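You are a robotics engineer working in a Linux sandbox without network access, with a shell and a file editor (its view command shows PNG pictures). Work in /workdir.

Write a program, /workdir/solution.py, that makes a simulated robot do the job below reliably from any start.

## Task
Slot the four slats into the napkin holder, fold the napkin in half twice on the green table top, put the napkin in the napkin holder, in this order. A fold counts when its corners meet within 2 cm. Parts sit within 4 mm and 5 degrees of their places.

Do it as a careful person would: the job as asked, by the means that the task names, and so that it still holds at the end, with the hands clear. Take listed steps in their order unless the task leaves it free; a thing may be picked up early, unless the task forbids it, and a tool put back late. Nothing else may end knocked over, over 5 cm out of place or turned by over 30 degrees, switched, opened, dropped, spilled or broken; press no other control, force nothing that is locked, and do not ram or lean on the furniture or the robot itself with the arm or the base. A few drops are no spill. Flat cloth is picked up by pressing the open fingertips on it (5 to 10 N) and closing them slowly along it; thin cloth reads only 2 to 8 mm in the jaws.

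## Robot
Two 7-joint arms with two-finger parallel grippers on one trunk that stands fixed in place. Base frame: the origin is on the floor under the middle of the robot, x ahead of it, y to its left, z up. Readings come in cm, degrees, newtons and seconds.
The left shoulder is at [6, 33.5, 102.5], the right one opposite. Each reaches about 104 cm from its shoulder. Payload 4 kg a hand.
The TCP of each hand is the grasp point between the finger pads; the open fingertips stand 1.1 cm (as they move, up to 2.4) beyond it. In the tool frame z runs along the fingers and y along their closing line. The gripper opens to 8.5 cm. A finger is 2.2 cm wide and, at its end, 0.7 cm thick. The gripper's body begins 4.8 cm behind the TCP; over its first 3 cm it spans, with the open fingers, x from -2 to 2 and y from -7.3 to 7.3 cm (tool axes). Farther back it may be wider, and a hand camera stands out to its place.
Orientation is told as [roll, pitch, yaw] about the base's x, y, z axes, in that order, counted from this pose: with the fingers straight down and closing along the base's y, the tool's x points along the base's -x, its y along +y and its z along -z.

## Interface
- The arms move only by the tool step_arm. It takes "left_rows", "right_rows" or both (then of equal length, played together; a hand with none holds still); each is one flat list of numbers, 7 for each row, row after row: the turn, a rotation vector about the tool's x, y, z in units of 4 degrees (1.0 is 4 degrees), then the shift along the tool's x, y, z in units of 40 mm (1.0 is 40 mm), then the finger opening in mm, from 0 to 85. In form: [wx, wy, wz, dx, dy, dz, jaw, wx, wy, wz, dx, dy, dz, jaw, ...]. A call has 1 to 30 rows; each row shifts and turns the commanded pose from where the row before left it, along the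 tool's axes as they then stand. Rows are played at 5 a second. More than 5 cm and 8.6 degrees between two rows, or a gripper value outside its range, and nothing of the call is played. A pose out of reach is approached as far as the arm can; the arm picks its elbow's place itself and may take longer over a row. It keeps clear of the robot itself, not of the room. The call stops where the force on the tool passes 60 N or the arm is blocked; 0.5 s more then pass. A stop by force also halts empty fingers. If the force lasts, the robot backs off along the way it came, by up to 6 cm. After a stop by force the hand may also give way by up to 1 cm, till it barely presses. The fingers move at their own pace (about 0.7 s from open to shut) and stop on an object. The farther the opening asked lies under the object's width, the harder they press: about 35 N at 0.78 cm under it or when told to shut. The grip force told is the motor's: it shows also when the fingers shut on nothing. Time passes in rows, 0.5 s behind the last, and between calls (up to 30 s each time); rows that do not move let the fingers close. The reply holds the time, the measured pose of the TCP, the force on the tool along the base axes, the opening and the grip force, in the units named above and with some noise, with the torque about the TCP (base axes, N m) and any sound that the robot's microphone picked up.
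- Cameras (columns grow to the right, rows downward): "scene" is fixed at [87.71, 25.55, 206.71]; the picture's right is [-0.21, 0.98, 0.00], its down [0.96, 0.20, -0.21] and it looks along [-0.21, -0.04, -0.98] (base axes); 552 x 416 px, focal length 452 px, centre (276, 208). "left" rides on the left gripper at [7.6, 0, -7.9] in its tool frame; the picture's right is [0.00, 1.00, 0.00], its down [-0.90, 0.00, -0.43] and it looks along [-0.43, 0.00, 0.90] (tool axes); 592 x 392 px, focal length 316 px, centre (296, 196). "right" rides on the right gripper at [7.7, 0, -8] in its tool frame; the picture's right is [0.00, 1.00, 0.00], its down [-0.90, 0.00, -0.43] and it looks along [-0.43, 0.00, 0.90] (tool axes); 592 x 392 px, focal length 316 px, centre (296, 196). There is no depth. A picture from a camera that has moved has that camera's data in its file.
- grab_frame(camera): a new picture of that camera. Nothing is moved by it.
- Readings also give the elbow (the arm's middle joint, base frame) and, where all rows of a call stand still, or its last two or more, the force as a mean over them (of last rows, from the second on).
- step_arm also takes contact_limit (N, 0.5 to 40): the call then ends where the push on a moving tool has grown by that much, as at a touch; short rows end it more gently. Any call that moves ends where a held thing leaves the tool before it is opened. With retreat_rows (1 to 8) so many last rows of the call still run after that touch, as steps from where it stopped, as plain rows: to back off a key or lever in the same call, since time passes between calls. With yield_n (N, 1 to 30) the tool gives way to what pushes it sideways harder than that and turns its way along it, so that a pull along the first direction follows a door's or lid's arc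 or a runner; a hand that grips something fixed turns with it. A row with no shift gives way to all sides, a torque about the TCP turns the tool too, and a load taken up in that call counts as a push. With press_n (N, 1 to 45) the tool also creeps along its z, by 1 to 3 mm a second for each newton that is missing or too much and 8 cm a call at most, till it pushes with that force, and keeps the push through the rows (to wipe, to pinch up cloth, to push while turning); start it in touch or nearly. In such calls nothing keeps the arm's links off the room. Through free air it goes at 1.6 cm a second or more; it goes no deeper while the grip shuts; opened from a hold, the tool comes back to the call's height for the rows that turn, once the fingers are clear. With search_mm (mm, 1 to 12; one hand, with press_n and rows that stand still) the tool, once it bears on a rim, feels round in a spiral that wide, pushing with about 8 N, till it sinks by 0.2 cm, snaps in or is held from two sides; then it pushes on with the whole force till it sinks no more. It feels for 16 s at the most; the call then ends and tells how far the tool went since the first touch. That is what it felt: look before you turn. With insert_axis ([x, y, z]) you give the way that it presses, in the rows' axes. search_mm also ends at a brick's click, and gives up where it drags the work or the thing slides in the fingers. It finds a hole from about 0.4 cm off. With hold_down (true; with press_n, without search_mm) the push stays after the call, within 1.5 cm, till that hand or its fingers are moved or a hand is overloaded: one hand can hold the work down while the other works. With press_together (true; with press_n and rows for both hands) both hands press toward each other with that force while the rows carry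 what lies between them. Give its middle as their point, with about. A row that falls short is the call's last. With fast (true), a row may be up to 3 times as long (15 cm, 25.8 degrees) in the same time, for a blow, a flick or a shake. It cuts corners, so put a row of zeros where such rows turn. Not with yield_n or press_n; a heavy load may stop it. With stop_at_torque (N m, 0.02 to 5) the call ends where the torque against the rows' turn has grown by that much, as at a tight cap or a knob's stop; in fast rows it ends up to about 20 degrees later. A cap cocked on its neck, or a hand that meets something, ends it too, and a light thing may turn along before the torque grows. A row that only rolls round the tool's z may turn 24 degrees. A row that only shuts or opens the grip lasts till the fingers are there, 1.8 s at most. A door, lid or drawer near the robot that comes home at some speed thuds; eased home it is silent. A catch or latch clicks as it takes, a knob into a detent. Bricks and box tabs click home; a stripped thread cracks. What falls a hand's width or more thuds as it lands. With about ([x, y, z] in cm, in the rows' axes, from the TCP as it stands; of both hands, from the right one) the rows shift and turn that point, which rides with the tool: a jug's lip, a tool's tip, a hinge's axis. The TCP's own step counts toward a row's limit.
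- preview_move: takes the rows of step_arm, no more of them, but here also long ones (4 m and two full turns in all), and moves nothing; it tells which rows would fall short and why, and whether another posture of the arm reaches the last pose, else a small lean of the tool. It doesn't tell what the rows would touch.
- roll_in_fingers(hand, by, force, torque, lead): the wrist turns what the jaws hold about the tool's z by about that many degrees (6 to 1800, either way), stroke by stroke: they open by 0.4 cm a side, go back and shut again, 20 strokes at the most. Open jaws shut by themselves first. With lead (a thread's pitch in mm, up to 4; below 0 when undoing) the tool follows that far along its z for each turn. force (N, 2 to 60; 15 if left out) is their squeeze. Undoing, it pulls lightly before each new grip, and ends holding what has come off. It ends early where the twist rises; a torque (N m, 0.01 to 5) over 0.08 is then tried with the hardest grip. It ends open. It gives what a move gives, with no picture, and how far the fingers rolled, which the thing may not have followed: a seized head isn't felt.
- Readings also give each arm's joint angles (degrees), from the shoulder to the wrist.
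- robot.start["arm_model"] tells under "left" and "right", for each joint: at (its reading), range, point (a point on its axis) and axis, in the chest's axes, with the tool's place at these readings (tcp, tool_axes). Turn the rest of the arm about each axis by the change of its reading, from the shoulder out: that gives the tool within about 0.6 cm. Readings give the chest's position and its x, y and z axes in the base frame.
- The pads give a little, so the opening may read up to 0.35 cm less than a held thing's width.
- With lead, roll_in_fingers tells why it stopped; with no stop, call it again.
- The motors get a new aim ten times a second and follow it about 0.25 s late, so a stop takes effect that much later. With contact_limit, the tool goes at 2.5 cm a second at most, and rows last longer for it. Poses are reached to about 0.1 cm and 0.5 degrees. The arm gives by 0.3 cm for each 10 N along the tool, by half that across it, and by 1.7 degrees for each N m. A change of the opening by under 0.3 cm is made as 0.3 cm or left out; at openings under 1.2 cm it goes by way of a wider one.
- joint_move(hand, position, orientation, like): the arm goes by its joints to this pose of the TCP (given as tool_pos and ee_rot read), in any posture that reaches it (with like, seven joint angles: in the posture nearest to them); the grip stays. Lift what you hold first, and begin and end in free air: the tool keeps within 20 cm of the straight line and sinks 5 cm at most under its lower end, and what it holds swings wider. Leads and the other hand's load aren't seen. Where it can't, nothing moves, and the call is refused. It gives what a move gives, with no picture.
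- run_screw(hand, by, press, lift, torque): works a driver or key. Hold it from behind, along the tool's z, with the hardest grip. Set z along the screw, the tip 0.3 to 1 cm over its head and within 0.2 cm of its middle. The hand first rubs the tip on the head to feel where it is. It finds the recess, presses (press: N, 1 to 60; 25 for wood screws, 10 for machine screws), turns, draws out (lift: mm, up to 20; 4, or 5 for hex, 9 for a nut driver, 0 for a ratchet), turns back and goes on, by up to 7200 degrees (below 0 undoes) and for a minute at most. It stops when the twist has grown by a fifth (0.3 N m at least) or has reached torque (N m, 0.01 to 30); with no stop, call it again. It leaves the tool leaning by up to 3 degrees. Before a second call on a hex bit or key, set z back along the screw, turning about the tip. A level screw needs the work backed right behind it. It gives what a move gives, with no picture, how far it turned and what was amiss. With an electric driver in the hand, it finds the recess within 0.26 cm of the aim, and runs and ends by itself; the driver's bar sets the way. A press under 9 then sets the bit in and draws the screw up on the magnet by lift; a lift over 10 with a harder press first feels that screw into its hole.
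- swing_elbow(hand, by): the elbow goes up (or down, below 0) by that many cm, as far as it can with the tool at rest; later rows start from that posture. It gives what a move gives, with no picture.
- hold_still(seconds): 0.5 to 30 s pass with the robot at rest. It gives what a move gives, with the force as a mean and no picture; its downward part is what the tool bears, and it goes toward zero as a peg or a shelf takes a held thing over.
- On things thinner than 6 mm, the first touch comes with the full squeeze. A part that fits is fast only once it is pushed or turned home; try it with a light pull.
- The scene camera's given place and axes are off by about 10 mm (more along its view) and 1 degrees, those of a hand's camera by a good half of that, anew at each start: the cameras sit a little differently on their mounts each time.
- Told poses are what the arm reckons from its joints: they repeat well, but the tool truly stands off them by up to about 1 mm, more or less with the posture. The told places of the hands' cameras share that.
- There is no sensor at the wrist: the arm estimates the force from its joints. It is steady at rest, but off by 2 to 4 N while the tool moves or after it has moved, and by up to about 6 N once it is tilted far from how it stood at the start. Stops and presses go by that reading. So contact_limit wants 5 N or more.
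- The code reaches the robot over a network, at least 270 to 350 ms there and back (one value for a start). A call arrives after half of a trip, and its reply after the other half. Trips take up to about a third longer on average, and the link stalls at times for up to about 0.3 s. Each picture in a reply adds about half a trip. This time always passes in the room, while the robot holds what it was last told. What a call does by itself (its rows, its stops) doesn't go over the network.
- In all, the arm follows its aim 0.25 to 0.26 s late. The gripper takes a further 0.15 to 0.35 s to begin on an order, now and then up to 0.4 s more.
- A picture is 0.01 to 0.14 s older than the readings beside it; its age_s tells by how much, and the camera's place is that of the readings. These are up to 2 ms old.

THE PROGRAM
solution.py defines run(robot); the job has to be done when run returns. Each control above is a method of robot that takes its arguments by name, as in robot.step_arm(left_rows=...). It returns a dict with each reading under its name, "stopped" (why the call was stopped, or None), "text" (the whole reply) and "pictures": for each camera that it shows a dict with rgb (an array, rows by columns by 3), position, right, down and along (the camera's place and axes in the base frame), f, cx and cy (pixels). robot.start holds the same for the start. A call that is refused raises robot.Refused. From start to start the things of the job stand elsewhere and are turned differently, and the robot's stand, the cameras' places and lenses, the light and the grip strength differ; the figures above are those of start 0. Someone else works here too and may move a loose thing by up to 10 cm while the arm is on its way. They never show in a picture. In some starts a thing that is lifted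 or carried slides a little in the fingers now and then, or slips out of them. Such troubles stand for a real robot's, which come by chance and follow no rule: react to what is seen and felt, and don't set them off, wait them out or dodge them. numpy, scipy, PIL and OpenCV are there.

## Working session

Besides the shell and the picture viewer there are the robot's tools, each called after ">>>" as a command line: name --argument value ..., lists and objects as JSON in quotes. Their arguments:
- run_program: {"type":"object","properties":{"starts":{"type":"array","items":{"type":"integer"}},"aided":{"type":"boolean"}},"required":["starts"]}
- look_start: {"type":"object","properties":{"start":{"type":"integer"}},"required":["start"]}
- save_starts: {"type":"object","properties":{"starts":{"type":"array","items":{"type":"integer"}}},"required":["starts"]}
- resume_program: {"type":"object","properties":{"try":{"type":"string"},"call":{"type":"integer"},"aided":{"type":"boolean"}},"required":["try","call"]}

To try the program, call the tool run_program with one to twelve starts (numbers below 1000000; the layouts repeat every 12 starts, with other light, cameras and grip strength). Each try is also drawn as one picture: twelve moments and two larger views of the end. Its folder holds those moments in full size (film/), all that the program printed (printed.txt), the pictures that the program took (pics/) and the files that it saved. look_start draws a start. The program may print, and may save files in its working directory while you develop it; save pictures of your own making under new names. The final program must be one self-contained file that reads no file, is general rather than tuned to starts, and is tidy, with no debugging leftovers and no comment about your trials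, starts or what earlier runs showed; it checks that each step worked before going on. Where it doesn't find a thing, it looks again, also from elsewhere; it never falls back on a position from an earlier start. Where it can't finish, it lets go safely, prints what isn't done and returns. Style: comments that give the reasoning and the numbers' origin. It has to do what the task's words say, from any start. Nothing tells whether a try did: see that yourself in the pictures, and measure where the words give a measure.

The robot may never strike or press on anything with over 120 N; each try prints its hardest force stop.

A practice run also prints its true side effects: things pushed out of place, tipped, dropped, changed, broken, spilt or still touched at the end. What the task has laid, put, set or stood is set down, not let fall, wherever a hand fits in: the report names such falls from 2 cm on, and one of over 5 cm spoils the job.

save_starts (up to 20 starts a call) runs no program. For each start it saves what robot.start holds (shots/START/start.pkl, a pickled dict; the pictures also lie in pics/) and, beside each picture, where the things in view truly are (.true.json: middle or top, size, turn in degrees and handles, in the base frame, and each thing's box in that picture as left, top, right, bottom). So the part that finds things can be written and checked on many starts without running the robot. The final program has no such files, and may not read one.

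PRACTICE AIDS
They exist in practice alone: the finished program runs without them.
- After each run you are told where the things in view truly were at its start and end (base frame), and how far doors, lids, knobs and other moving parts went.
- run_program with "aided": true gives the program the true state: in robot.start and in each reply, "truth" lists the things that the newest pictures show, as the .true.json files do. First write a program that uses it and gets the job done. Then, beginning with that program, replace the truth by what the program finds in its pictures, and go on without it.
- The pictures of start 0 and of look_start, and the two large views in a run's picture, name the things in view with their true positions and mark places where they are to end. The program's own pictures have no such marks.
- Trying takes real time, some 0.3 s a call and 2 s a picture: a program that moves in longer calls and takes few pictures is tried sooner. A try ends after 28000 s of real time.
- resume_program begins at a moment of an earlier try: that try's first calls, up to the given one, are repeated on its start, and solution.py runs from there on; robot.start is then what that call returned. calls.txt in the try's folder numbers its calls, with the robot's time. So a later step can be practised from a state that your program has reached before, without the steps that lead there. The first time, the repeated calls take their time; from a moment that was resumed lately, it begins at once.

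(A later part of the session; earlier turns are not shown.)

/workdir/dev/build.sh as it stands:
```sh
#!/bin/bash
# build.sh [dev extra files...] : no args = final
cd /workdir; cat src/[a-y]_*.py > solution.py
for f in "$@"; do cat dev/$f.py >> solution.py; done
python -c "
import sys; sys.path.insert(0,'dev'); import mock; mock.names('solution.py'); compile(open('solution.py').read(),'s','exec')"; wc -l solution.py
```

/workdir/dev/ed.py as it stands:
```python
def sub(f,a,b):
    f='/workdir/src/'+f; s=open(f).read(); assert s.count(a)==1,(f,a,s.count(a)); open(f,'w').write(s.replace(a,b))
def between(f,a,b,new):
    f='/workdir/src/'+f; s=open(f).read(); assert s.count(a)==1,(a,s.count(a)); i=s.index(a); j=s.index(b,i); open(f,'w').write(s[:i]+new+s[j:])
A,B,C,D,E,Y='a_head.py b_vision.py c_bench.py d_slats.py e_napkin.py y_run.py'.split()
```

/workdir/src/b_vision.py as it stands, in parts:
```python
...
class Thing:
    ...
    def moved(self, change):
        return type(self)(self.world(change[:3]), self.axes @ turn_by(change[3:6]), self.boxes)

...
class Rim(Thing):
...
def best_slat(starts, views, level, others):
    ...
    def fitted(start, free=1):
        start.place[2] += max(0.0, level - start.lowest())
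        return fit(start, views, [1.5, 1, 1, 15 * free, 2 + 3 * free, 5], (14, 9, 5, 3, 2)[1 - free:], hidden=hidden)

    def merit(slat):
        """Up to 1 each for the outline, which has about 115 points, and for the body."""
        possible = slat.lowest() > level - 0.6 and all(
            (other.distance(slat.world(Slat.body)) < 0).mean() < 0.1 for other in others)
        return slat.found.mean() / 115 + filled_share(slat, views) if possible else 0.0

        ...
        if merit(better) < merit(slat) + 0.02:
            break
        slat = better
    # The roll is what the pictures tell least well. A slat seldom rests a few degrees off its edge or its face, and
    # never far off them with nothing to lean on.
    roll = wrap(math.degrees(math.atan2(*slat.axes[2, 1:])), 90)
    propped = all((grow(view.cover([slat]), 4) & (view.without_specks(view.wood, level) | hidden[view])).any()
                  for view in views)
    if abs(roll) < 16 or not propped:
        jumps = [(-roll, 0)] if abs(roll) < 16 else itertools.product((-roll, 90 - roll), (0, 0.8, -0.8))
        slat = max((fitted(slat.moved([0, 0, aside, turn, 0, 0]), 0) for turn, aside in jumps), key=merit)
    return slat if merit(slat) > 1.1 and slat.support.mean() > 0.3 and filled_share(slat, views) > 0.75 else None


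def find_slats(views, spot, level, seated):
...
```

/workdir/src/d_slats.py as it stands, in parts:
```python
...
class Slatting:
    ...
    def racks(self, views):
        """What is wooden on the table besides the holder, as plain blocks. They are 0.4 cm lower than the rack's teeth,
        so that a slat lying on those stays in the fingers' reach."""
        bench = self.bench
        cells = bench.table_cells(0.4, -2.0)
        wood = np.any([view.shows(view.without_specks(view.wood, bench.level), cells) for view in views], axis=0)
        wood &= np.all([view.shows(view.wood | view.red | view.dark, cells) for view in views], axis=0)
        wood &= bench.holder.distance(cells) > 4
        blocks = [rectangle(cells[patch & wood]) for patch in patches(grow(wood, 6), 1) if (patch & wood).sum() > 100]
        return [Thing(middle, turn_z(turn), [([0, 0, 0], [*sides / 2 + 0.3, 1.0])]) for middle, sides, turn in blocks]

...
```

View /workdir/z.png

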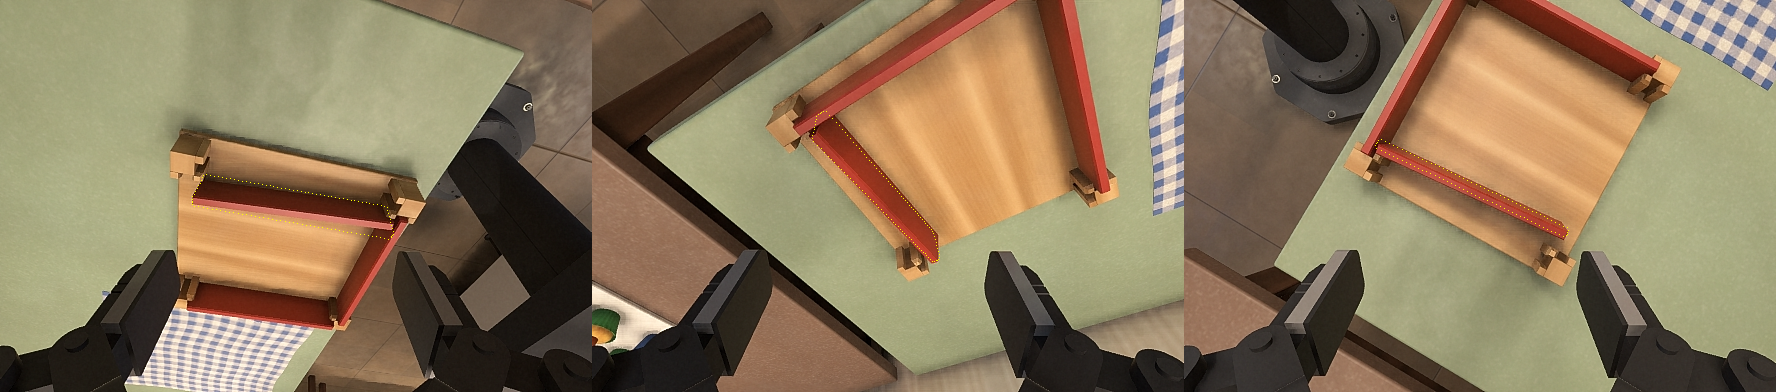

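```bash
cd /workdir; export OMP_NUM_THREADS=1 OPENBLAS_NUM_THREADS=1; cat > /tmp/e3.py <<'E'
exec(open('dev/ed.py').read())
between(B,'''    if abs(roll) < 16 or not propped:''','''    return slat if merit(slat) > 1.1''','''    if abs(roll) < 16 or not propped:
        jumps = [(-roll, 0)] if abs(roll) < 16 else itertools.product((-roll, 90 - roll), (0, 0.8, -0.8))
        square = max((fitted(slat.moved([0, 0, aside, turn, 0, 0]), 0) for turn, aside in jumps), key=merit)
        if not propped or merit(square) > merit(slat) - 0.4:
            slat = square
''')
sub(D,'''They are 0.4 cm lower than the rack's teeth,''','''They are 0.5 cm lower than the rack's teeth,''')
sub(D,'''[*sides / 2 + 0.3, 1.0]''','''[*sides / 2 + 0.3, 0.9]''')
E
python3 /tmp/e3.py; python3 dev/fs.py '040_start53:128|040_start51:93|039_start38:95|038_start32:45' -v | cut -c1-250
cat >> dev/z_dev.py <<'E'
_fmt0 = _fmt
def _fmt(x):
    if isinstance(x, Hold): return f"<{x.hand} {_fmt(x.grip)} {_fmt(x.slat)} o{x.opening}>"
    return _fmt0(x)
E
cat dev/cl.py | head -30; cat dev/rp.py; cat dev/var.py dev/var0.py
```

```text
('038_start32', 45) ok  d0.25 y0.6 t0/0 s[0.88 1.   0.86] | BAD d0.62 y0.9 t3/3 s[0.67 0.63 0.93] | ok  d0.28 y0.7 t0/0 s[0.62 0.89 0.84] | ok  d0.17 y0.5 t1/1 s[0.31 0.83 0.78] MISS [([67.4, 55.3, 76.6], -113.0, 0)]
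('040_start51', 93) ok  d0.12 y0.1 t61/5 s[0.97 0.94 0.98] | ok  d0.32 y0.3 t0/10 s[0.42 0.53 0.97] | ok  d0.37 y0.1 t0/0 s[0.54 1.   0.63] | ok  d0.20 y0.1 t0/0 s[0.91 0.96 1.  ]  
('040_start53', 128) ok  d0.10 y0.0 t10/1 s[0.82 1.   1.  ]  
('039_start38', 95) ok  d0.34 y0.4 t0/10 s[0.78 0.62 0.8 ] | ok  d0.12 y0.3 t90/0 s[1.   0.89 0.99] | ok  d0.11 y0.1 t65/1 s[1.   0.84 0.94] | ok  d0.25 y0.2 t0/0 s[0.54 1.   0.58]  
4 cases; with a wrong slat 1 ; missed 1 of 13 ; cpu mean 5.5 max 7.8

def _brief(s):
    return f"O m{_F.rim.world(s.middle)[:2].round(1).tolist()} s{s.sides.round(1).tolist()} t{s.turn:.1f} f{s.fullness:.2f} c{_F.rim.world(s.corners)[:, :2].round(1).tolist()}".replace(', ', ',')
Outline.brief = _brief
_fi = Folding.__init__
def _fi2(s, b):
    global _F; _F = s; _S['all'] = 0; _fi(s, b)
Folding.__init__ = _fi2
_fit2 = fit
def fit(thing, views, freedom, *a, **k):
    r = _fit(thing, views, freedom, *a, **k)
    who = _tb.extract_stack()[-2].name
    if who in ('close_on', 'seat', 'calibrate', 'inspect_holder', 'put_away', '<genexpr>') : log('fit', r, 'd', thing.local(r.place))
    if who == 'survey': log('rim', r.place, azimuth_of(r.axes[:, 0]), r.support)
    return r
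_cc = cloth_corner
def cloth_corner(view, rim, expected, outward):
    c = _cc(view, rim, expected, outward)
    log('corner', 'left' if outward[1] > 0 else 'right', rim.world(expected), c is not None and rim.world(c)); return c
_rel = Folding.release
def _release(s, *a):
    if PEEK:
        for h in HANDS: s.bench.robot.grab_frame(camera=h)
    _rel(s, *a)
Folding.release = _release
_trace(Folding, 'survey', 'arrange', 'to_rim', 'fold', 'fold_over', 'put_away', 'lies_inside', 'let_go', 'lane', 'search')
_LAY={(66.6,-10.3):0,(68.3,-7.4):1,(67.8,-7.4):2,(73.1,-8.2):3,(71.3,-13.0):4,(64.1,-9.2):5,(70.8,-8.5):6,(74.6,-11.8):7,(66.6,-6.0):8,(72.5,-11.8):9,(71.2,-7.2):10,(69.6,-6.3):11}
_cal = Bench.calibrate
def _cal2(bench):
    _cal(bench)
"""replays runs against the current src to catch crashes: rp.py RUN... (stops where the calls differ)"""
exec(open('/workdir/dev/lib.py').read())
for d in sys.argv[1:]:
    r=Replay(d)
    # the dev build's extra pictures before a release are skipped
    rel=Folding.release
    def peek(s,*a):
        while r.R[r.i+1][0]=='grab_frame': r.i+=1
        rel(s,*a)
    Folding.release=peek
    try: run(r); print(d,'end',r.i,len(r.R))
    except Replay.End as e: print(d,'differs',e,len(r.R))
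    Folding.release=rel
SLATS = True
PEEK = True
VARIANT = {}
SLATS = False
PEEK = False
VARIANT = {}
```

```bash
cd /workdir; export OMP_NUM_THREADS=1 OPENBLAS_NUM_THREADS=1; python3 dev/rp.py 038_start25 038_start28 2>&1 | tail -5; dev/build.sh z_dev var1 cl drop
```

```text
038_start25 differs (263, 'step_arm') 274
038_start28 differs (296, 'step_arm') 307
UNDEFINED _F in _brief
1878 solution.py
```

>>> run_program --starts '[48,51,54,55,56,57,59,60,61,62,63,64]' --aided true

```text
start 48: the program ran to its end; ended at 1022 s after 442 calls; force stops 0; side effects: none; picture: runs/041_start48/film.png
truly, at the start (base frame, cm): napkin holder middle [66.6, -10.3, 76.1], turned -163.0 degrees; side slat middle [60.1, 56.7, 76.6], turned -126.0 degrees; side slat middle [62.8, 54.7, 76.6], turned -126.0 degrees; side slat middle [65.6, 52.7, 76.6], turned -126.0 degrees; side slat middle [68.3, 50.7, 76.6], turned -126.0 degrees; napkin middle [67.0, 25.1, 74.0], its own corners [[51.0, 42.4, 74.1], [50.0, 10.1, 74.1], [82.2, 8.5, 74.1], [83.2, 40.8, 74.1]], 100% lying open; green table top top [79.8, 25.0, 74.0], turned -90.0 degrees; napkin holder top [66.6, -10.3, 75.0], turned -163.0 degrees; slotted block middle [64.2, 53.7, 74.9], turned -126.0 degrees
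truly, at the end (base frame, cm): napkin holder middle [66.2, -10.2, 76.1], turned -163.0 degrees; side slat middle [56.2, -13.3, 77.0], turned -73.0 degrees; side slat middle [63.1, -0.3, 77.0], turned -163.0 degrees; side slat middle [76.1, -7.1, 77.0], turned -73.0 degrees; side slat middle [69.4, -20.2, 77.0], turned 17.0 degrees; napkin middle [66.7, 25.0, 74.0], its own corners [[51.0, 42.5, 74.1], [49.5, 10.3, 74.0], [81.5, 8.0, 74.1], [83.2, 40.3, 74.1]], 100% lying open; green table top top [79.8, 25.0, 74.0], turned -90.0 degrees; napkin holder top [66.2, -10.2, 75.0], turned -163.0 degrees; blue cased muffin middle [48.3, -61.5, 77.1], turned -129.0 degrees; red cased muffin middle [48.3, -69.5, 77.1], turned 106.0 degrees; green cased muffin middle [56.3, -61.5, 77.1], turned 12.0 degrees; blue cased muffin middle [56.3, -69.5, 77.1], turned -113.0 degrees; green cased muffin middle [64.3, -61.5, 77.1], turned -160.0 degrees; slotted block middle [64.1, 53.8, 74.9], turned -126.0 degrees; muffin board middle [60.3, -69.5, 74.4], turned -90.0 degrees; red cased muffin middle [64.3, -69.5, 77.1], turned 90.0 degrees

start 51: the program ran to its end; ended at 743 s after 319 calls; force stops 0; side effects: none; picture: runs/041_start51/film.png
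truly, at the start (base frame, cm): napkin holder middle [73.1, -8.2, 76.1], turned 153.0 degrees; side slat middle [64.3, 61.3, 76.6], turned -123.0 degrees; side slat middle [67.1, 59.5, 76.6], turned -123.0 degrees; side slat middle [70.0, 57.6, 76.6], turned -123.0 degrees; side slat middle [72.9, 55.8, 76.6], turned -123.0 degrees; napkin middle [70.3, 25.0, 74.0], its own corners [[53.8, 41.9, 74.1], [53.6, 9.5, 74.1], [85.9, 8.7, 74.1], [86.1, 41.0, 74.1]], 100% lying open; green table top top [79.8, 25.0, 74.0], turned -90.0 degrees; napkin holder top [73.1, -8.2, 75.0], turned 153.0 degrees
truly, at the end (base frame, cm): napkin holder middle [73.0, -8.1, 76.1], turned 152.0 degrees; side slat middle [82.3, -13.0, 77.0], turned -118.0 degrees; side slat middle [63.8, -3.3, 77.0], turned -118.0 degrees; side slat middle [77.8, 1.1, 77.0], turned 152.0 degrees; side slat middle [68.2, -17.4, 77.0], turned 152.0 degrees; napkin middle [70.3, 24.9, 74.0], its own corners [[53.8, 41.9, 74.1], [53.6, 9.5, 74.1], [85.9, 8.7, 74.1], [86.1, 41.0, 74.1]], 100% lying open; green table top top [79.8, 25.0, 74.0], turned -90.0 degrees; napkin holder top [73.0, -8.1, 75.0], turned 152.0 degrees; blue cased muffin middle [48.3, -61.5, 77.1], turned -129.0 degrees; red cased muffin middle [48.3, -69.5, 77.1], turned 106.0 degrees; green cased muffin middle [56.3, -61.5, 77.1], turned 12.0 degrees; blue cased muffin middle [56.3, -69.5, 77.1], turned -113.0 degrees; green cased muffin middle [64.3, -61.5, 77.1], turned -160.0 degrees; muffin board middle [60.3, -69.5, 74.4], turned -90.0 degrees; red cased muffin middle [64.3, -69.5, 77.1], turned 90.0 degrees; slotted block middle [67.7, 59.2, 74.9], turned -117.0 degrees

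start 54: the program ran to its end; ended at 631 s after 274 calls; force stops 0; side effects: none; picture: runs/041_start54/film.png
truly, at the start (base frame, cm): napkin holder middle [70.8, -8.5, 76.1], turned 118.0 degrees; side slat middle [59.0, 52.9, 76.6], turned -70.0 degrees; side slat middle [62.2, 54.0, 76.6], turned -70.0 degrees; side slat middle [65.4, 55.1, 76.6], turned -70.0 degrees; side slat middle [68.6, 56.3, 76.6], turned -70.0 degrees; napkin middle [70.3, 25.0, 74.0], its own corners [[53.8, 41.9, 74.1], [53.6, 9.5, 74.1], [85.9, 8.7, 74.1], [86.1, 41.0, 74.1]], 100% lying open; green table top top [79.8, 25.0, 74.0], turned -90.0 degrees; napkin holder top [70.8, -8.5, 75.0], turned 118.0 degrees; slotted block middle [63.8, 54.6, 74.9], turned -70.0 degrees
truly, at the end (base frame, cm):

start 55: the program ran to its end; ended at 702 s after 305 calls; force stops 0; side effects: none; picture: runs/041_start55/film.png
truly, at the start (base frame, cm): napkin holder middle [74.6, -11.8, 76.1], turned 75.0 degrees; side slat middle [63.4, 54.5, 76.6], turned -97.0 degrees; side slat middle [66.8, 54.1, 76.6], turned -97.0 degrees; side slat middle [70.2, 53.7, 76.6], turned -97.0 degrees; side slat middle [73.6, 53.3, 76.6], turned -97.0 degrees; napkin middle [67.2, 26.1, 74.0], its own corners [[51.0, 43.2, 74.1], [50.3, 11.0, 74.1], [82.6, 9.6, 74.1], [83.3, 42.0, 74.1]], 100% lying open; green table top top [79.8, 25.0, 74.0], turned -90.0 degrees; napkin holder top [74.6, -11.8, 75.0], turned 75.0 degrees; slotted block middle [68.5, 53.9, 74.9], turned -97.0 degrees
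truly, at the end (base frame, cm): napkin holder middle [74.5, -11.7, 76.1], turned 75.0 degrees; side slat middle [77.2, -1.7, 77.0], turned 165.0 degrees; side slat middle [64.5, -9.0, 77.0], turned -105.0 degrees; side slat middle [71.8, -21.8, 77.0], turned 165.0 degrees; side slat middle [84.5, -14.5, 77.0], turned -105.0 degrees; napkin middle [67.2, 26.1, 74.0], its own corners [[51.0, 43.2, 74.1], [50.3, 11.0, 74.1], [82.6, 9.6, 74.1], [83.3, 42.0, 74.1]], 100% lying open; green table top top [79.8, 25.0, 74.0], turned -90.0 degrees; napkin holder top [74.5, -11.7, 75.0], turned 75.0 degrees; blue cased muffin middle [48.3, -61.5, 77.1], turned -129.0 degrees; red cased muffin middle [48.3, -69.5, 77.1], turned 106.0 degrees; green cased muffin middle [56.3, -61.5, 77.1], turned 12.0 degrees; blue cased muffin middle [56.3, -69.5, 77.1], turned -113.0 degrees; green cased muffin middle [64.3, -61.5, 77.1], turned -160.0 degrees; muffin board middle [60.3, -69.5, 74.4], turned -90.0 degrees; red cased muffin middle [64.3, -69.5, 77.1], turned 90.0 degrees; slotted block middle [68.4, 53.9, 74.9], turned -97.0 degrees

start 56: the program ran to its end; ended at 763 s after 337 calls; force stops 0; side effects: none; picture: runs/041_start56/film.png
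truly, at the start (base frame, cm): napkin holder middle [66.6, -6.0, 76.1], turned -89.0 degrees; side slat middle [64.2, 56.6, 76.6], turned -113.0 degrees; side slat middle [67.4, 55.3, 76.6], turned -113.0 degrees; side slat middle [70.5, 54.0, 76.6], turned -113.0 degrees; side slat middle [73.6, 52.7, 76.6], turned -113.0 degrees; napkin middle [74.4, 24.7, 74.0], its own corners [[57.2, 40.8, 74.1], [58.5, 8.6, 74.1], [90.8, 9.2, 74.1], [89.5, 41.5, 74.1]], 100% lying open; green table top top [79.8, 25.0, 74.0], turned -90.0 degrees; napkin holder top [66.6, -6.0, 75.0], turned -89.0 degrees; slotted block middle [68.9, 54.7, 74.9], turned -113.0 degrees
truly, at the end (base frame, cm): napkin holder middle [65.9, -3.6, 76.1], turned -94.0 degrees; side slat middle [65.2, -14.0, 77.0], turned -4.0 degrees; side slat middle [76.4, -4.3, 77.0], turned -94.0 degrees; side slat middle [66.7, 6.8, 77.0], turned 176.0 degrees; side slat middle [55.6, -2.9, 77.0], turned -94.0 degrees; napkin middle [74.3, 25.0, 74.0], its own corners [[57.5, 41.4, 74.1], [58.1, 9.1, 74.1], [90.4, 9.2, 74.1], [89.6, 41.5, 74.1]], 100% lying open; green table top top [79.8, 25.0, 74.0], turned -90.0 degrees; napkin holder top [65.9, -3.6, 75.0], turned -94.0 degrees; blue cased muffin middle [48.3, -61.5, 77.1], turned -129.0 degrees; green cased muffin middle [56.3, -61.5, 77.1], turned 12.0 degrees; green cased muffin middle [64.3, -61.5, 77.1], turned -160.0 degrees; muffin board middle [60.3, -69.5, 74.4], turned -90.0 degrees; slotted block middle [68.8, 54.7, 74.9], turned -113.0 degrees; blue cased muffin middle [72.3, -61.5, 77.1], turned -176.0 degrees; green cased muffin middle [72.3, -69.5, 77.1], turned -35.0 degrees

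start 57: the program ran to its end; ended at 622 s after 273 calls; force stops 0; side effects: none; picture: runs/041_start57/film.png
truly, at the start (base frame, cm): napkin holder middle [72.5, -11.8, 76.1], turned -162.0 degrees; side slat middle [57.8, 57.2, 76.6], turned -74.0 degrees; side slat middle [61.1, 58.1, 76.6], turned -74.0 degrees; side slat middle [64.4, 59.1, 76.6], turned -74.0 degrees; side slat middle [67.6, 60.0, 76.6], turned -74.0 degrees; napkin middle [70.3, 25.0, 74.0], its own corners [[53.8, 41.9, 74.1], [53.6, 9.5, 74.1], [85.9, 8.7, 74.1], [86.1, 41.0, 74.1]], 100% lying open; green table top top [79.8, 25.0, 74.0], turned -90.0 degrees; napkin holder top [72.5, -11.8, 75.0], turned -162.0 degrees; slotted block middle [62.7, 58.6, 74.9], turned -74.0 degrees
truly, at the end (base frame, cm): napkin holder middle [72.2, -11.4, 76.1], turned -161.0 degrees; side slat middle [69.0, -1.5, 77.0], turned -161.0 degrees; side slat middle [75.6, -21.2, 77.0], turned -161.0 degrees; side slat middle [62.4, -14.7, 77.0], turned 109.0 degrees; side slat middle [82.1, -8.1, 77.0], turned 108.0 degrees; napkin middle [70.7, 24.9, 74.0], its own corners [[53.8, 41.4, 74.1], [54.5, 9.0, 74.1], [86.4, 8.9, 74.1], [86.1, 41.2, 74.1]], 100% lying open; green table top top [79.8, 25.0, 74.0], turned -90.0 degrees; napkin holder top [72.2, -11.4, 75.0], turned -161.0 degrees; blue cased muffin middle [48.3, -61.5, 77.1], turned -129.0 degrees; red cased muffin middle [48.3, -69.5, 77.1], turned 106.0 degrees; green cased muffin middle [56.3, -61.5, 77.1], turned 12.0 degrees; blue cased muffin middle [56.3, -69.5, 77.1], turned -113.0 degrees; slotted block middle [62.5, 58.6, 74.9], turned -74.0 degrees; green cased muffin middle [64.3, -61.5, 77.1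], turned -160.0 degrees; muffin board middle [60.3, -69.5, 74.4], turned -90.0 degrees; red cased muffin middle [64.3, -69.5, 77.1], turned 90.0 degrees

start 59: the program ran to its end; ended at 608 s after 260 calls; force stops 0; side effects: none; picture: runs/041_start59/film.png
truly, at the start (base frame, cm): napkin holder middle [69.6, -6.3, 76.1], turned -95.0 degrees; side slat middle [59.1, 57.8, 76.6], turned -88.0 degrees; side slat middle [62.5, 57.9, 76.6], turned -88.0 degrees; side slat middle [65.9, 58.0, 76.6], turned -88.0 degrees; side slat middle [69.3, 58.2, 76.6], turned -88.0 degrees; napkin middle [70.3, 24.9, 74.0], its own corners [[53.8, 41.9, 74.1], [53.6, 9.5, 74.1], [85.9, 8.6, 74.1], [86.2, 41.0, 74.1]], 100% lying open; green table top top [79.8, 25.0, 74.0], turned -90.0 degrees; napkin holder top [69.6, -6.3, 75.0], turned -95.0 degrees; slotted block middle [64.2, 58.0, 74.9], turned -88.0 degrees
truly, at the end (base frame, cm): napkin holder middle [69.5, -6.3, 76.1], turned -96.0 degrees; side slat middle [59.2, -5.3, 77.0], turned 84.0 degrees; side slat middle [68.5, -16.6, 77.0], turned 174.0 degrees; side slat middle [70.5, 4.1, 77.0], turned -6.0 degrees; side slat middle [79.9, -7.3, 77.0], turned -96.0 degrees; napkin middle [70.4, 24.9, 74.0], its own corners [[53.9, 41.8, 74.1], [53.7, 9.4, 74.1], [86.0, 8.7, 74.1], [86.1, 41.0, 74.1]], 100% lying open; green table top top [79.8, 25.0, 74.0], turned -90.0 degrees; napkin holder top [69.5, -6.3, 75.0], turned -96.0 degrees; blue cased muffin middle [48.3, -61.5, 77.1], turned -129.0 degrees; slotted block middle [64.1, 58.0, 74.9], turned -88.0 degrees; muffin board middle [60.3, -69.5, 74.4], turned -90.0 degrees

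start 60: the program ran to its end; ended at 821 s after 359 calls; force stops 0; side effects: none; picture: runs/041_start60/film.png
truly, at the start (base frame, cm): napkin holder middle [66.6, -10.3, 76.1], turned -163.0 degrees; side slat middle [60.1, 56.7, 76.6], turned -126.0 degrees; side slat middle [62.8, 54.7, 76.6], turned -126.0 degrees; side slat middle [65.6, 52.7, 76.6], turned -126.0 degrees; side slat middle [68.3, 50.7, 76.6], turned -126.0 degrees; napkin middle [67.0, 25.1, 74.0], its own corners [[51.0, 42.4, 74.1], [50.0, 10.1, 74.1], [82.2, 8.5, 74.1], [83.2, 40.8, 74.1]], 100% lying open; green table top top [79.8, 25.0, 74.0], turned -90.0 degrees; napkin holder top [66.6, -10.3, 75.0], turned -163.0 degrees; slotted block middle [64.2, 53.7, 74.9], turned -126.0 degrees
truly, at the end (base frame, cm): napkin holder middle [66.4, -10.2, 76.1], turned -163.0 degrees; side slat middle [69.4, -20.2, 77.0], turned -163.0 degrees; side slat middle [56.5, -13.2, 77.0], turned -73.0 degrees; side slat middle [63.4, -0.3, 77.0], turned 17.0 degrees; side slat middle [76.4, -7.2, 77.0], turned 107.0 degrees; napkin middle [66.8, 24.7, 74.0], its own corners [[50.9, 42.1, 74.1], [49.8, 9.9, 74.1], [81.8, 7.9, 74.1], [83.1, 40.3, 74.1]], 100% lying open; green table top top [79.8, 25.0, 74.0], turned -90.0 degrees; napkin holder top [66.4, -10.2, 75.0], turned -163.0 degrees; blue cased muffin middle [48.3, -61.5, 77.1], turned -129.0 degrees; red cased muffin middle [48.3, -69.5, 77.1], turned 106.0 degrees; green cased muffin middle [56.3, -61.5, 77.1], turned 12.0 degrees; blue cased muffin middle [56.3, -69.5, 77.1], turned -113.0 degrees; green cased muffin middle [64.3, -61.5, 77.1], turned -160.0 degrees; slotted block middle [64.1, 53.7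, 74.9], turned -126.0 degrees; muffin board middle [60.3, -69.5, 74.4], turned -90.0 degrees; red cased muffin middle [64.3, -69.5, 77.1], turned 90.0 degrees

start 61: the program ran to its end; ended at 656 s after 275 calls; force stops 0; side effects: none; picture: runs/041_start61/film.png
truly, at the start (base frame, cm): napkin holder middle [68.3, -7.5, 76.1], turned 18.0 degrees; side slat middle [57.0, 60.3, 76.6], turned -104.0 degrees; side slat middle [60.3, 59.5, 76.6], turned -104.0 degrees; side slat middle [63.7, 58.7, 76.6], turned -104.0 degrees; side slat middle [67.0, 57.9, 76.6], turned -104.0 degrees; napkin middle [74.6, 28.7, 74.0], its own corners [[58.4, 45.8, 74.1], [57.7, 13.6, 74.1], [90.0, 12.2, 74.1], [90.7, 44.6, 74.1]], 100% lying open; green table top top [79.8, 30.0, 74.0], turned -90.0 degrees; napkin holder top [68.3, -7.5, 75.0], turned 18.0 degrees; slotted block middle [62.0, 59.1, 74.9], turned -104.0 degrees
truly, at the end (base frame, cm): napkin holder middle [67.9, -7.3, 76.1], turned 18.0 degrees; side slat middle [77.9, -4.2, 77.0], turned -72.0 degrees; side slat middle [64.7, 2.5, 77.0], turned 18.0 degrees; side slat middle [71.2, -17.2, 77.0], turned 18.0 degrees; side slat middle [58.1, -10.5, 77.0], turned -72.0 degrees; napkin middle [74.6, 28.7, 74.0], its own corners [[58.4, 45.8, 74.1], [57.7, 13.5, 74.1], [90.0, 12.2, 74.1], [90.7, 44.6, 74.1]], 100% lying open; green table top top [79.8, 30.0, 74.0], turned -90.0 degrees; napkin holder top [67.9, -7.3, 75.0], turned 18.0 degrees; blue cased muffin middle [48.3, -56.5, 77.1], turned -129.0 degrees; red cased muffin middle [48.3, -64.5, 77.1], turned 106.0 degrees; green cased muffin middle [56.3, -56.5, 77.1], turned 12.0 degrees; blue cased muffin middle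 [56.3, -64.5, 77.1], turned -113.0 degrees; slotted block middle [61.7, 59.2, 74.9], turned -104.0 degrees; green cased muffin middle [64.3, -56.5, 77.1], turned -160.0 degrees; muffin board middle [60.3, -64.5, 74.4], turned -90.0 degrees; red cased muffin middle [64.3, -64.5, 77.1], turned 90.0 degrees

start 62: the program ran to its end; ended at 499 s after 216 calls; force stops 0; side effects: none; picture: runs/041_start62/film.png
truly, at the start (base frame, cm): napkin holder middle [67.8, -7.5, 76.1], turned 89.0 degrees; side slat middle [63.6, 58.1, 76.6], turned -122.0 degrees; side slat middle [66.5, 56.3, 76.6], turned -122.0 degrees; side slat middle [69.4, 54.5, 76.6], turned -122.0 degrees; side slat middle [72.3, 52.7, 76.6], turned -122.0 degrees; napkin middle [76.3, 25.7, 74.0], its own corners [[60.7, 43.4, 74.1], [58.9, 11.1, 74.1], [91.1, 8.7, 74.1], [92.9, 41.0, 74.1]], 100% lying open; green table top top [79.8, 25.0, 74.0], turned -90.0 degrees; napkin holder top [67.8, -7.5, 75.0], turned 89.0 degrees; slotted block middle [68.0, 55.4, 74.9], turned -122.0 degrees
truly, at the end (base frame, cm): napkin holder middle [67.7, -7.5, 76.1], turned 88.0 degrees; side slat middle [68.0, 2.9, 77.0], turned 178.0 degrees; side slat middle [57.3, -7.2, 77.0], turned 88.0 degrees; side slat middle [67.4, -17.9, 77.0], turned 178.0 degrees; side slat middle [78.1, -7.9, 77.0], turned 88.0 degrees; napkin middle [76.3, 25.7, 74.0], its own corners [[60.6, 43.4, 74.1], [58.9, 11.1, 74.1], [91.1, 8.7, 74.1], [92.9, 41.0, 74.1]], 100% lying open; green table top top [79.8, 25.0, 74.0], turned -90.0 degrees; napkin holder top [67.7, -7.5, 75.0], turned 88.0 degrees; blue cased muffin middle [48.3, -61.5, 77.1], turned -129.0 degrees; red cased muffin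 middle [48.3, -69.5, 77.1], turned 106.0 degrees; green cased muffin middle [56.3, -61.5, 77.1], turned 12.0 degrees; blue cased muffin middle [56.3, -69.5, 77.1], turned -113.0 degrees; green cased muffin middle [64.3, -61.5, 77.1], turned -160.0 degrees; muffin board middle [60.3, -69.5, 74.4], turned -90.0 degrees; red cased muffin middle [64.3, -69.5, 77.1], turned 90.0 degrees; slotted block middle [68.0, 55.5, 74.9], turned -122.0 degrees

start 63: the program ran to its end; ended at 716 s after 314 calls; force stops 0; side effects: none; picture: runs/041_start63/film.png
truly, at the start (base frame, cm): napkin holder middle [73.1, -8.3, 76.1], turned 152.0 degrees; side slat middle [64.3, 61.3, 76.6], turned -123.0 degrees; side slat middle [67.2, 59.4, 76.6], turned -123.0 degrees; side slat middle [70.0, 57.6, 76.6], turned -123.0 degrees; side slat middle [72.9, 55.8, 76.6], turned -123.0 degrees; napkin middle [70.3, 24.9, 74.0], its own corners [[53.8, 41.9, 74.1], [53.6, 9.5, 74.1], [85.9, 8.6, 74.1], [86.2, 41.0, 74.1]], 100% lying open; green table top top [79.8, 25.0, 74.0], turned -90.0 degrees; napkin holder top [73.1, -8.3, 75.0], turned 152.0 degrees; slotted block middle [68.6, 58.5, 74.9], turned -123.0 degrees
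truly, at the end (base frame, cm):

start 64: the program ran to its end; ended at 669 s after 291 calls; force stops 0; side effects: none; picture: runs/041_start64/film.png
truly, at the start (base frame, cm): napkin holder middle [71.3, -13.0, 76.1], turned -146.0 degrees; side slat middle [58.3, 53.5, 76.6], turned -100.0 degrees; side slat middle [61.7, 52.9, 76.6], turned -100.0 degrees; side slat middle [65.0, 52.3, 76.6], turned -100.0 degrees; side slat middle [68.4, 51.7, 76.6], turned -100.0 degrees; napkin middle [74.4, 24.7, 74.0], its own corners [[56.8, 40.4, 74.1], [58.9, 8.2, 74.1], [91.1, 9.6, 74.1], [89.1, 41.8, 74.1]], 100% lying open; green table top top [79.8, 25.0, 74.0], turned -90.0 degrees; napkin holder top [71.3, -13.0, 75.0], turned -146.0 degrees; slotted block middle [63.3, 52.6, 74.9], turned -100.0 degrees
truly, at the end (base frame, cm): napkin holder middle [71.0, -12.8, 76.1], turned -146.0 degrees; side slat middle [79.6, -7.0, 77.0], turned -56.0 degrees; side slat middle [65.1, -4.3, 77.0], turned 34.0 degrees; side slat middle [62.4, -18.7, 77.0], turned 124.0 degrees; side slat middle [76.9, -21.4, 77.0], turned -145.0 degrees; napkin middle [74.4, 24.7, 74.0], its own corners [[56.8, 40.4, 74.1], [58.9, 8.2, 74.1], [91.1, 9.6, 74.1], [89.1, 41.8, 74.1]], 100% lying open; green table top top [79.8, 25.0, 74.0], turned -90.0 degrees; napkin holder top [71.0, -12.8, 75.0], turned -146.0 degrees; blue cased muffin middle [48.3, -61.5, 77.1], turned -129.0 degrees; green cased muffin middle [56.3, -61.5, 77.1], turned 12.0 degrees; green cased muffin middle [64.3, -61.5, 77.1], turned -160.0 degrees; slotted block middle [63.3, 52.6, 74.9], turned -100.0 degrees; muffin board middle [60.3, -69.5, 74.4], turned -90.0 degrees
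```

```bash
cd /workdir; ls; ls runs 2>/dev/null | tail -20; cat dev/build.sh; cat dev/var1.py; cat dev/var.py; cat dev/ss.sh; wc -l src/*
```

```text
dev
m_hand.png
m_scene.png
pics
runs
shots
solution.py
src
start0
z.png
z2.png
040_start52
040_start53
040_start54
040_start55
040_start56
040_start57
040_start58
040_start59
041_start48
041_start51
041_start54
041_start55
041_start56
041_start57
041_start59
041_start60
041_start61
041_start62
041_start63
041_start64
#!/bin/bash
# build.sh [dev extra files...] : no args = final
cd /workdir; cat src/[a-y]_*.py > solution.py
for f in "$@"; do cat dev/$f.py >> solution.py; done
python -c "
import sys; sys.path.insert(0,'dev'); import mock; mock.names('solution.py'); compile(open('solution.py').read(),'s','exec')"; wc -l solution.py
SLATS = True
PEEK = False
VARIANT = {}
SEED, DROPS, EARLY, LATE, NAPKIN = 2, 3, 0.6, 0.25, False
SLATS = True
PEEK = True
VARIANT = {}
#!/bin/bash
# slat-stage summary: ss.sh GLOB
for d in /workdir/runs/$1; do echo "== ${d##*/}"; grep -E '!!|DROP|> (seat|stand|turn_up|shift|drag|fetch_holder)|Error|##' $d/log.txt | grep -v 'changed by' | sed -E 's/^ *([0-9]+) +[0-9.]+ +/\1 /; s/> (seat|stand|turn_up|shift|drag|fetch_holder).*/\1/; s/mv .*## stopped in row ([0-9]+) [^:]*: (.{22}).*/[r\1 \2]/; s/!! Mishap (the )?/!/; s/ \[[a-z_]+:[0-9]+.*, ([a-z_]+):[0-9]+, ([a-z_]+):[0-9]+\]/ @\1/' | tr '\n' ';' | cut -c1-${2:-1500}; echo; done
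  203 src/a_head.py
  467 src/b_vision.py
  175 src/c_bench.py
  490 src/d_slats.py
  381 src/e_napkin.py
   19 src/y_run.py
 1735 total
```

```bash
cd /workdir; dev/ss.sh '041_*' 1800; ls runs/041_start54 runs/041_start63
```

```text
== 041_start48
53 seat;53 DROP 2 29;55 !slat slipped out @carry;78 seat;78 DROP 24 28;79 [r13 the held thing left th];81 !slat slipped out @carry;104 seat;135 stand;135 DROP 2 17;137 !slat slipped out @carry;154 turn_up;162 [r5 the held thing left th];163 !slat slipped out @take;180 turn_up;200 seat;230 seat;231 [r19 the held thing left th];232 !slat slipped out @carry;249 turn_up;267 stand;268 [r17 the held thing left th];269 !slat slipped out @carry;293 [r5 the held thing left th];294 !slat slipped out @take;311 turn_up;330 stand;359 seat;381 turn_up;399 stand;428 seat;

== 041_start51
52 seat;52 DROP 3 38;54 !slat slipped out @carry;77 seat;77 DROP 2 38;79 !slat slipped out @carry;96 turn_up;114 seat;138 turn_up;146 !slat is not alone in the fingers, or not at all @take;164 turn_up;171 !slat is not alone in the fingers, or not at all @take;197 stand;198 [r6 the held thing left th];199 !slat slipped out @carry;223 seat;251 seat;251 DROP 3 23;252 mv 5 l[69.04,41.88,89.06][43,17,18] F[1.7,0.8,-0.3] w1.56 j[-3,40,-39] ## heard: thud;253 !slat slipped out @carry;276 seat;305 seat;

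== 041_start54
52 seat;82 seat;82 DROP 2 20;83 mv 4 l[63.48,43.38,88.69][93,-3,26] F[-1.0,1.1,-0.9] w1.6 j[-12,66,-81] ## heard: thud;84 !slat slipped out @carry;107 seat;107 DROP 4 26;109 !slat slipped out @carry;132 seat;132 DROP 1 23;134 !slat slipped out @carry;151 turn_up;169 seat;200 seat;230 stand;260 seat;

== 041_start55
54 seat;54 DROP 19 21;56 !slat slipped out @carry;72 turn_up;90 seat;90 DROP 4 13;91 mv 6 r[72.31,5.31,88.81][-6,25,22] F[-2.8,0.0,-2.1] w1.6 j[-56,41,3] ## heard: thud;92 !slat slipped out @carry;115 seat;115 DROP 2 5;117 !slat slipped out @carry;133 shift;153 turn_up;171 seat;203 seat;232 seat;262 stand;291 seat;

== 041_start56
52 seat;52 DROP 0 17;54 !slat slipped out @carry;77 seat;106 seat;106 DROP 0 33;107 mv 2 l[72.35,49.28,88.75][57,11,24] F[-0.5,3.5,0.9] w1.57 j[0,51,-51] ## heard: thud;108 !slat slipped out @carry;124 turn_up;142 seat;142 DROP 28 29;144 !slat slipped out @carry;167 seat;168 mv 3 l[56.38,-6.33,88.11][-89,2,-30] F[-0.5,3.7,2.3] w0.88 j[-8,40,67] ## heard: thud;170 !holder is no longer where it was @handle;171 stand;201 seat;233 stand;263 seat;293 stand;323 seat;

== 041_start57
53 seat;82 seat;82 DROP 0 37;83 mv 2 l[61.63,54.28,88.47][97,-7,26] F[0.5,-0.4,0.0] w1.6 j[-8,65,-77] ## heard: thud;84 !slat slipped out @carry;107 seat;107 DROP 3 36;109 !slat slipped out @carry;132 seat;162 seat;162 DROP 0 42;164 !slat slipped out @carry;187 seat;211 turn_up;229 stand;259 seat;

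== 041_start59
52 seat;52 DROP 0 37;54 !slat slipped out @carry;78 seat;78 DROP 1 19;80 !slat slipped out @carry;103 seat;103 DROP 42 43;106 !slat slipped out @carry;129 seat;158 seat;187 seat;217 stand;246 seat;

== 041_start60
54 seat;54 DROP 2 29;55 mv 4 l[62.88,47.82,89.23][36,18,18] F[0.4,0.7,-1.7] w1.61 j[-15,32,-15] ## heard: thud;56 !slat slipped out @carry;79 seat;79 DROP 24 28;81 !slat slipped out @carry;105 stand;128 turn_up;148 seat;178 seat;178 DROP 2 28;180 !slat slipped out @carry;203 seat;226 turn_up;245 stand;274 seat;297 turn_up;315 stand;345 seat;

== 041_start61
53 seat;83 seat;112 seat;112 DROP 1 31;114 !slat slipped out @carry;137 seat;137 DROP 4 32;139 !slat slipped out @carry;163 seat;163 DROP 3 17;164 mv 5 l[63.6,28.13,88.54][-112,-11,-25] F[1.0,1.7,-0.4] w1.6 j[-24,85,125] ## heard: thud;165 !slat slipped out @carry;189 seat;212 turn_up;231 stand;261 seat;

== 041_start62
52 seat;81 seat;111 seat;111 DROP 21 22;113 !slat slipped out @carry;136 seat;165 stand;165 DROP 3 11;166 mv 5 l[65.81,38.1,88.16][72,9,27] F[-0.6,-0.6,0.2] w1.58 j[18,54,-89] ## heard: thud;167 !slat slipped out @carry;184 turn_up;202 seat;

== 041_start63
52 seat;52 DROP 3 38;54 !slat slipped out @carry;71 turn_up;89 seat;89 DROP 2 14;91 !slat slipped out @carry;108 turn_up;128 seat;157 seat;186 seat;214 [r5 the held thing left th];215 !slat slipped out @take;238 seat;238 DROP 3 20;239 mv 5 l[74.21,41.99,88.79][35,18,14] F[0.7,-1.4,-2.1] w1.6 j[28,49,-50] ## heard: thud;240 !slat slipped out @carry;262 [r5 the held thing left th];263 !slat slipped out @take;279 turn_up;299 seat;

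== 041_start64
54 seat;84 seat;115 seat;115 DROP 12 21;116 mv 14 l[63.56,4.45,88.26][-70,9,-24] F[-0.2,1.5,-0.3] w1.56 j[-38,48,78] ## heard: thud;117 !slat slipped out @carry;141 seat;173 stand;216 seat;216 DROP 4 15;218 !slat slipped out @carry;234 turn_up;253 seat;253 DROP 10 11;255 !slat slipped out @carry;277 seat;

runs/041_start54:
calls.txt
film
film.png
log.txt
pics
printed.txt
rec.pkl
solution.py

runs/041_start63:
calls.txt
film
film.png
log.txt
pics
printed.txt
rec.pkl
solution.py
```

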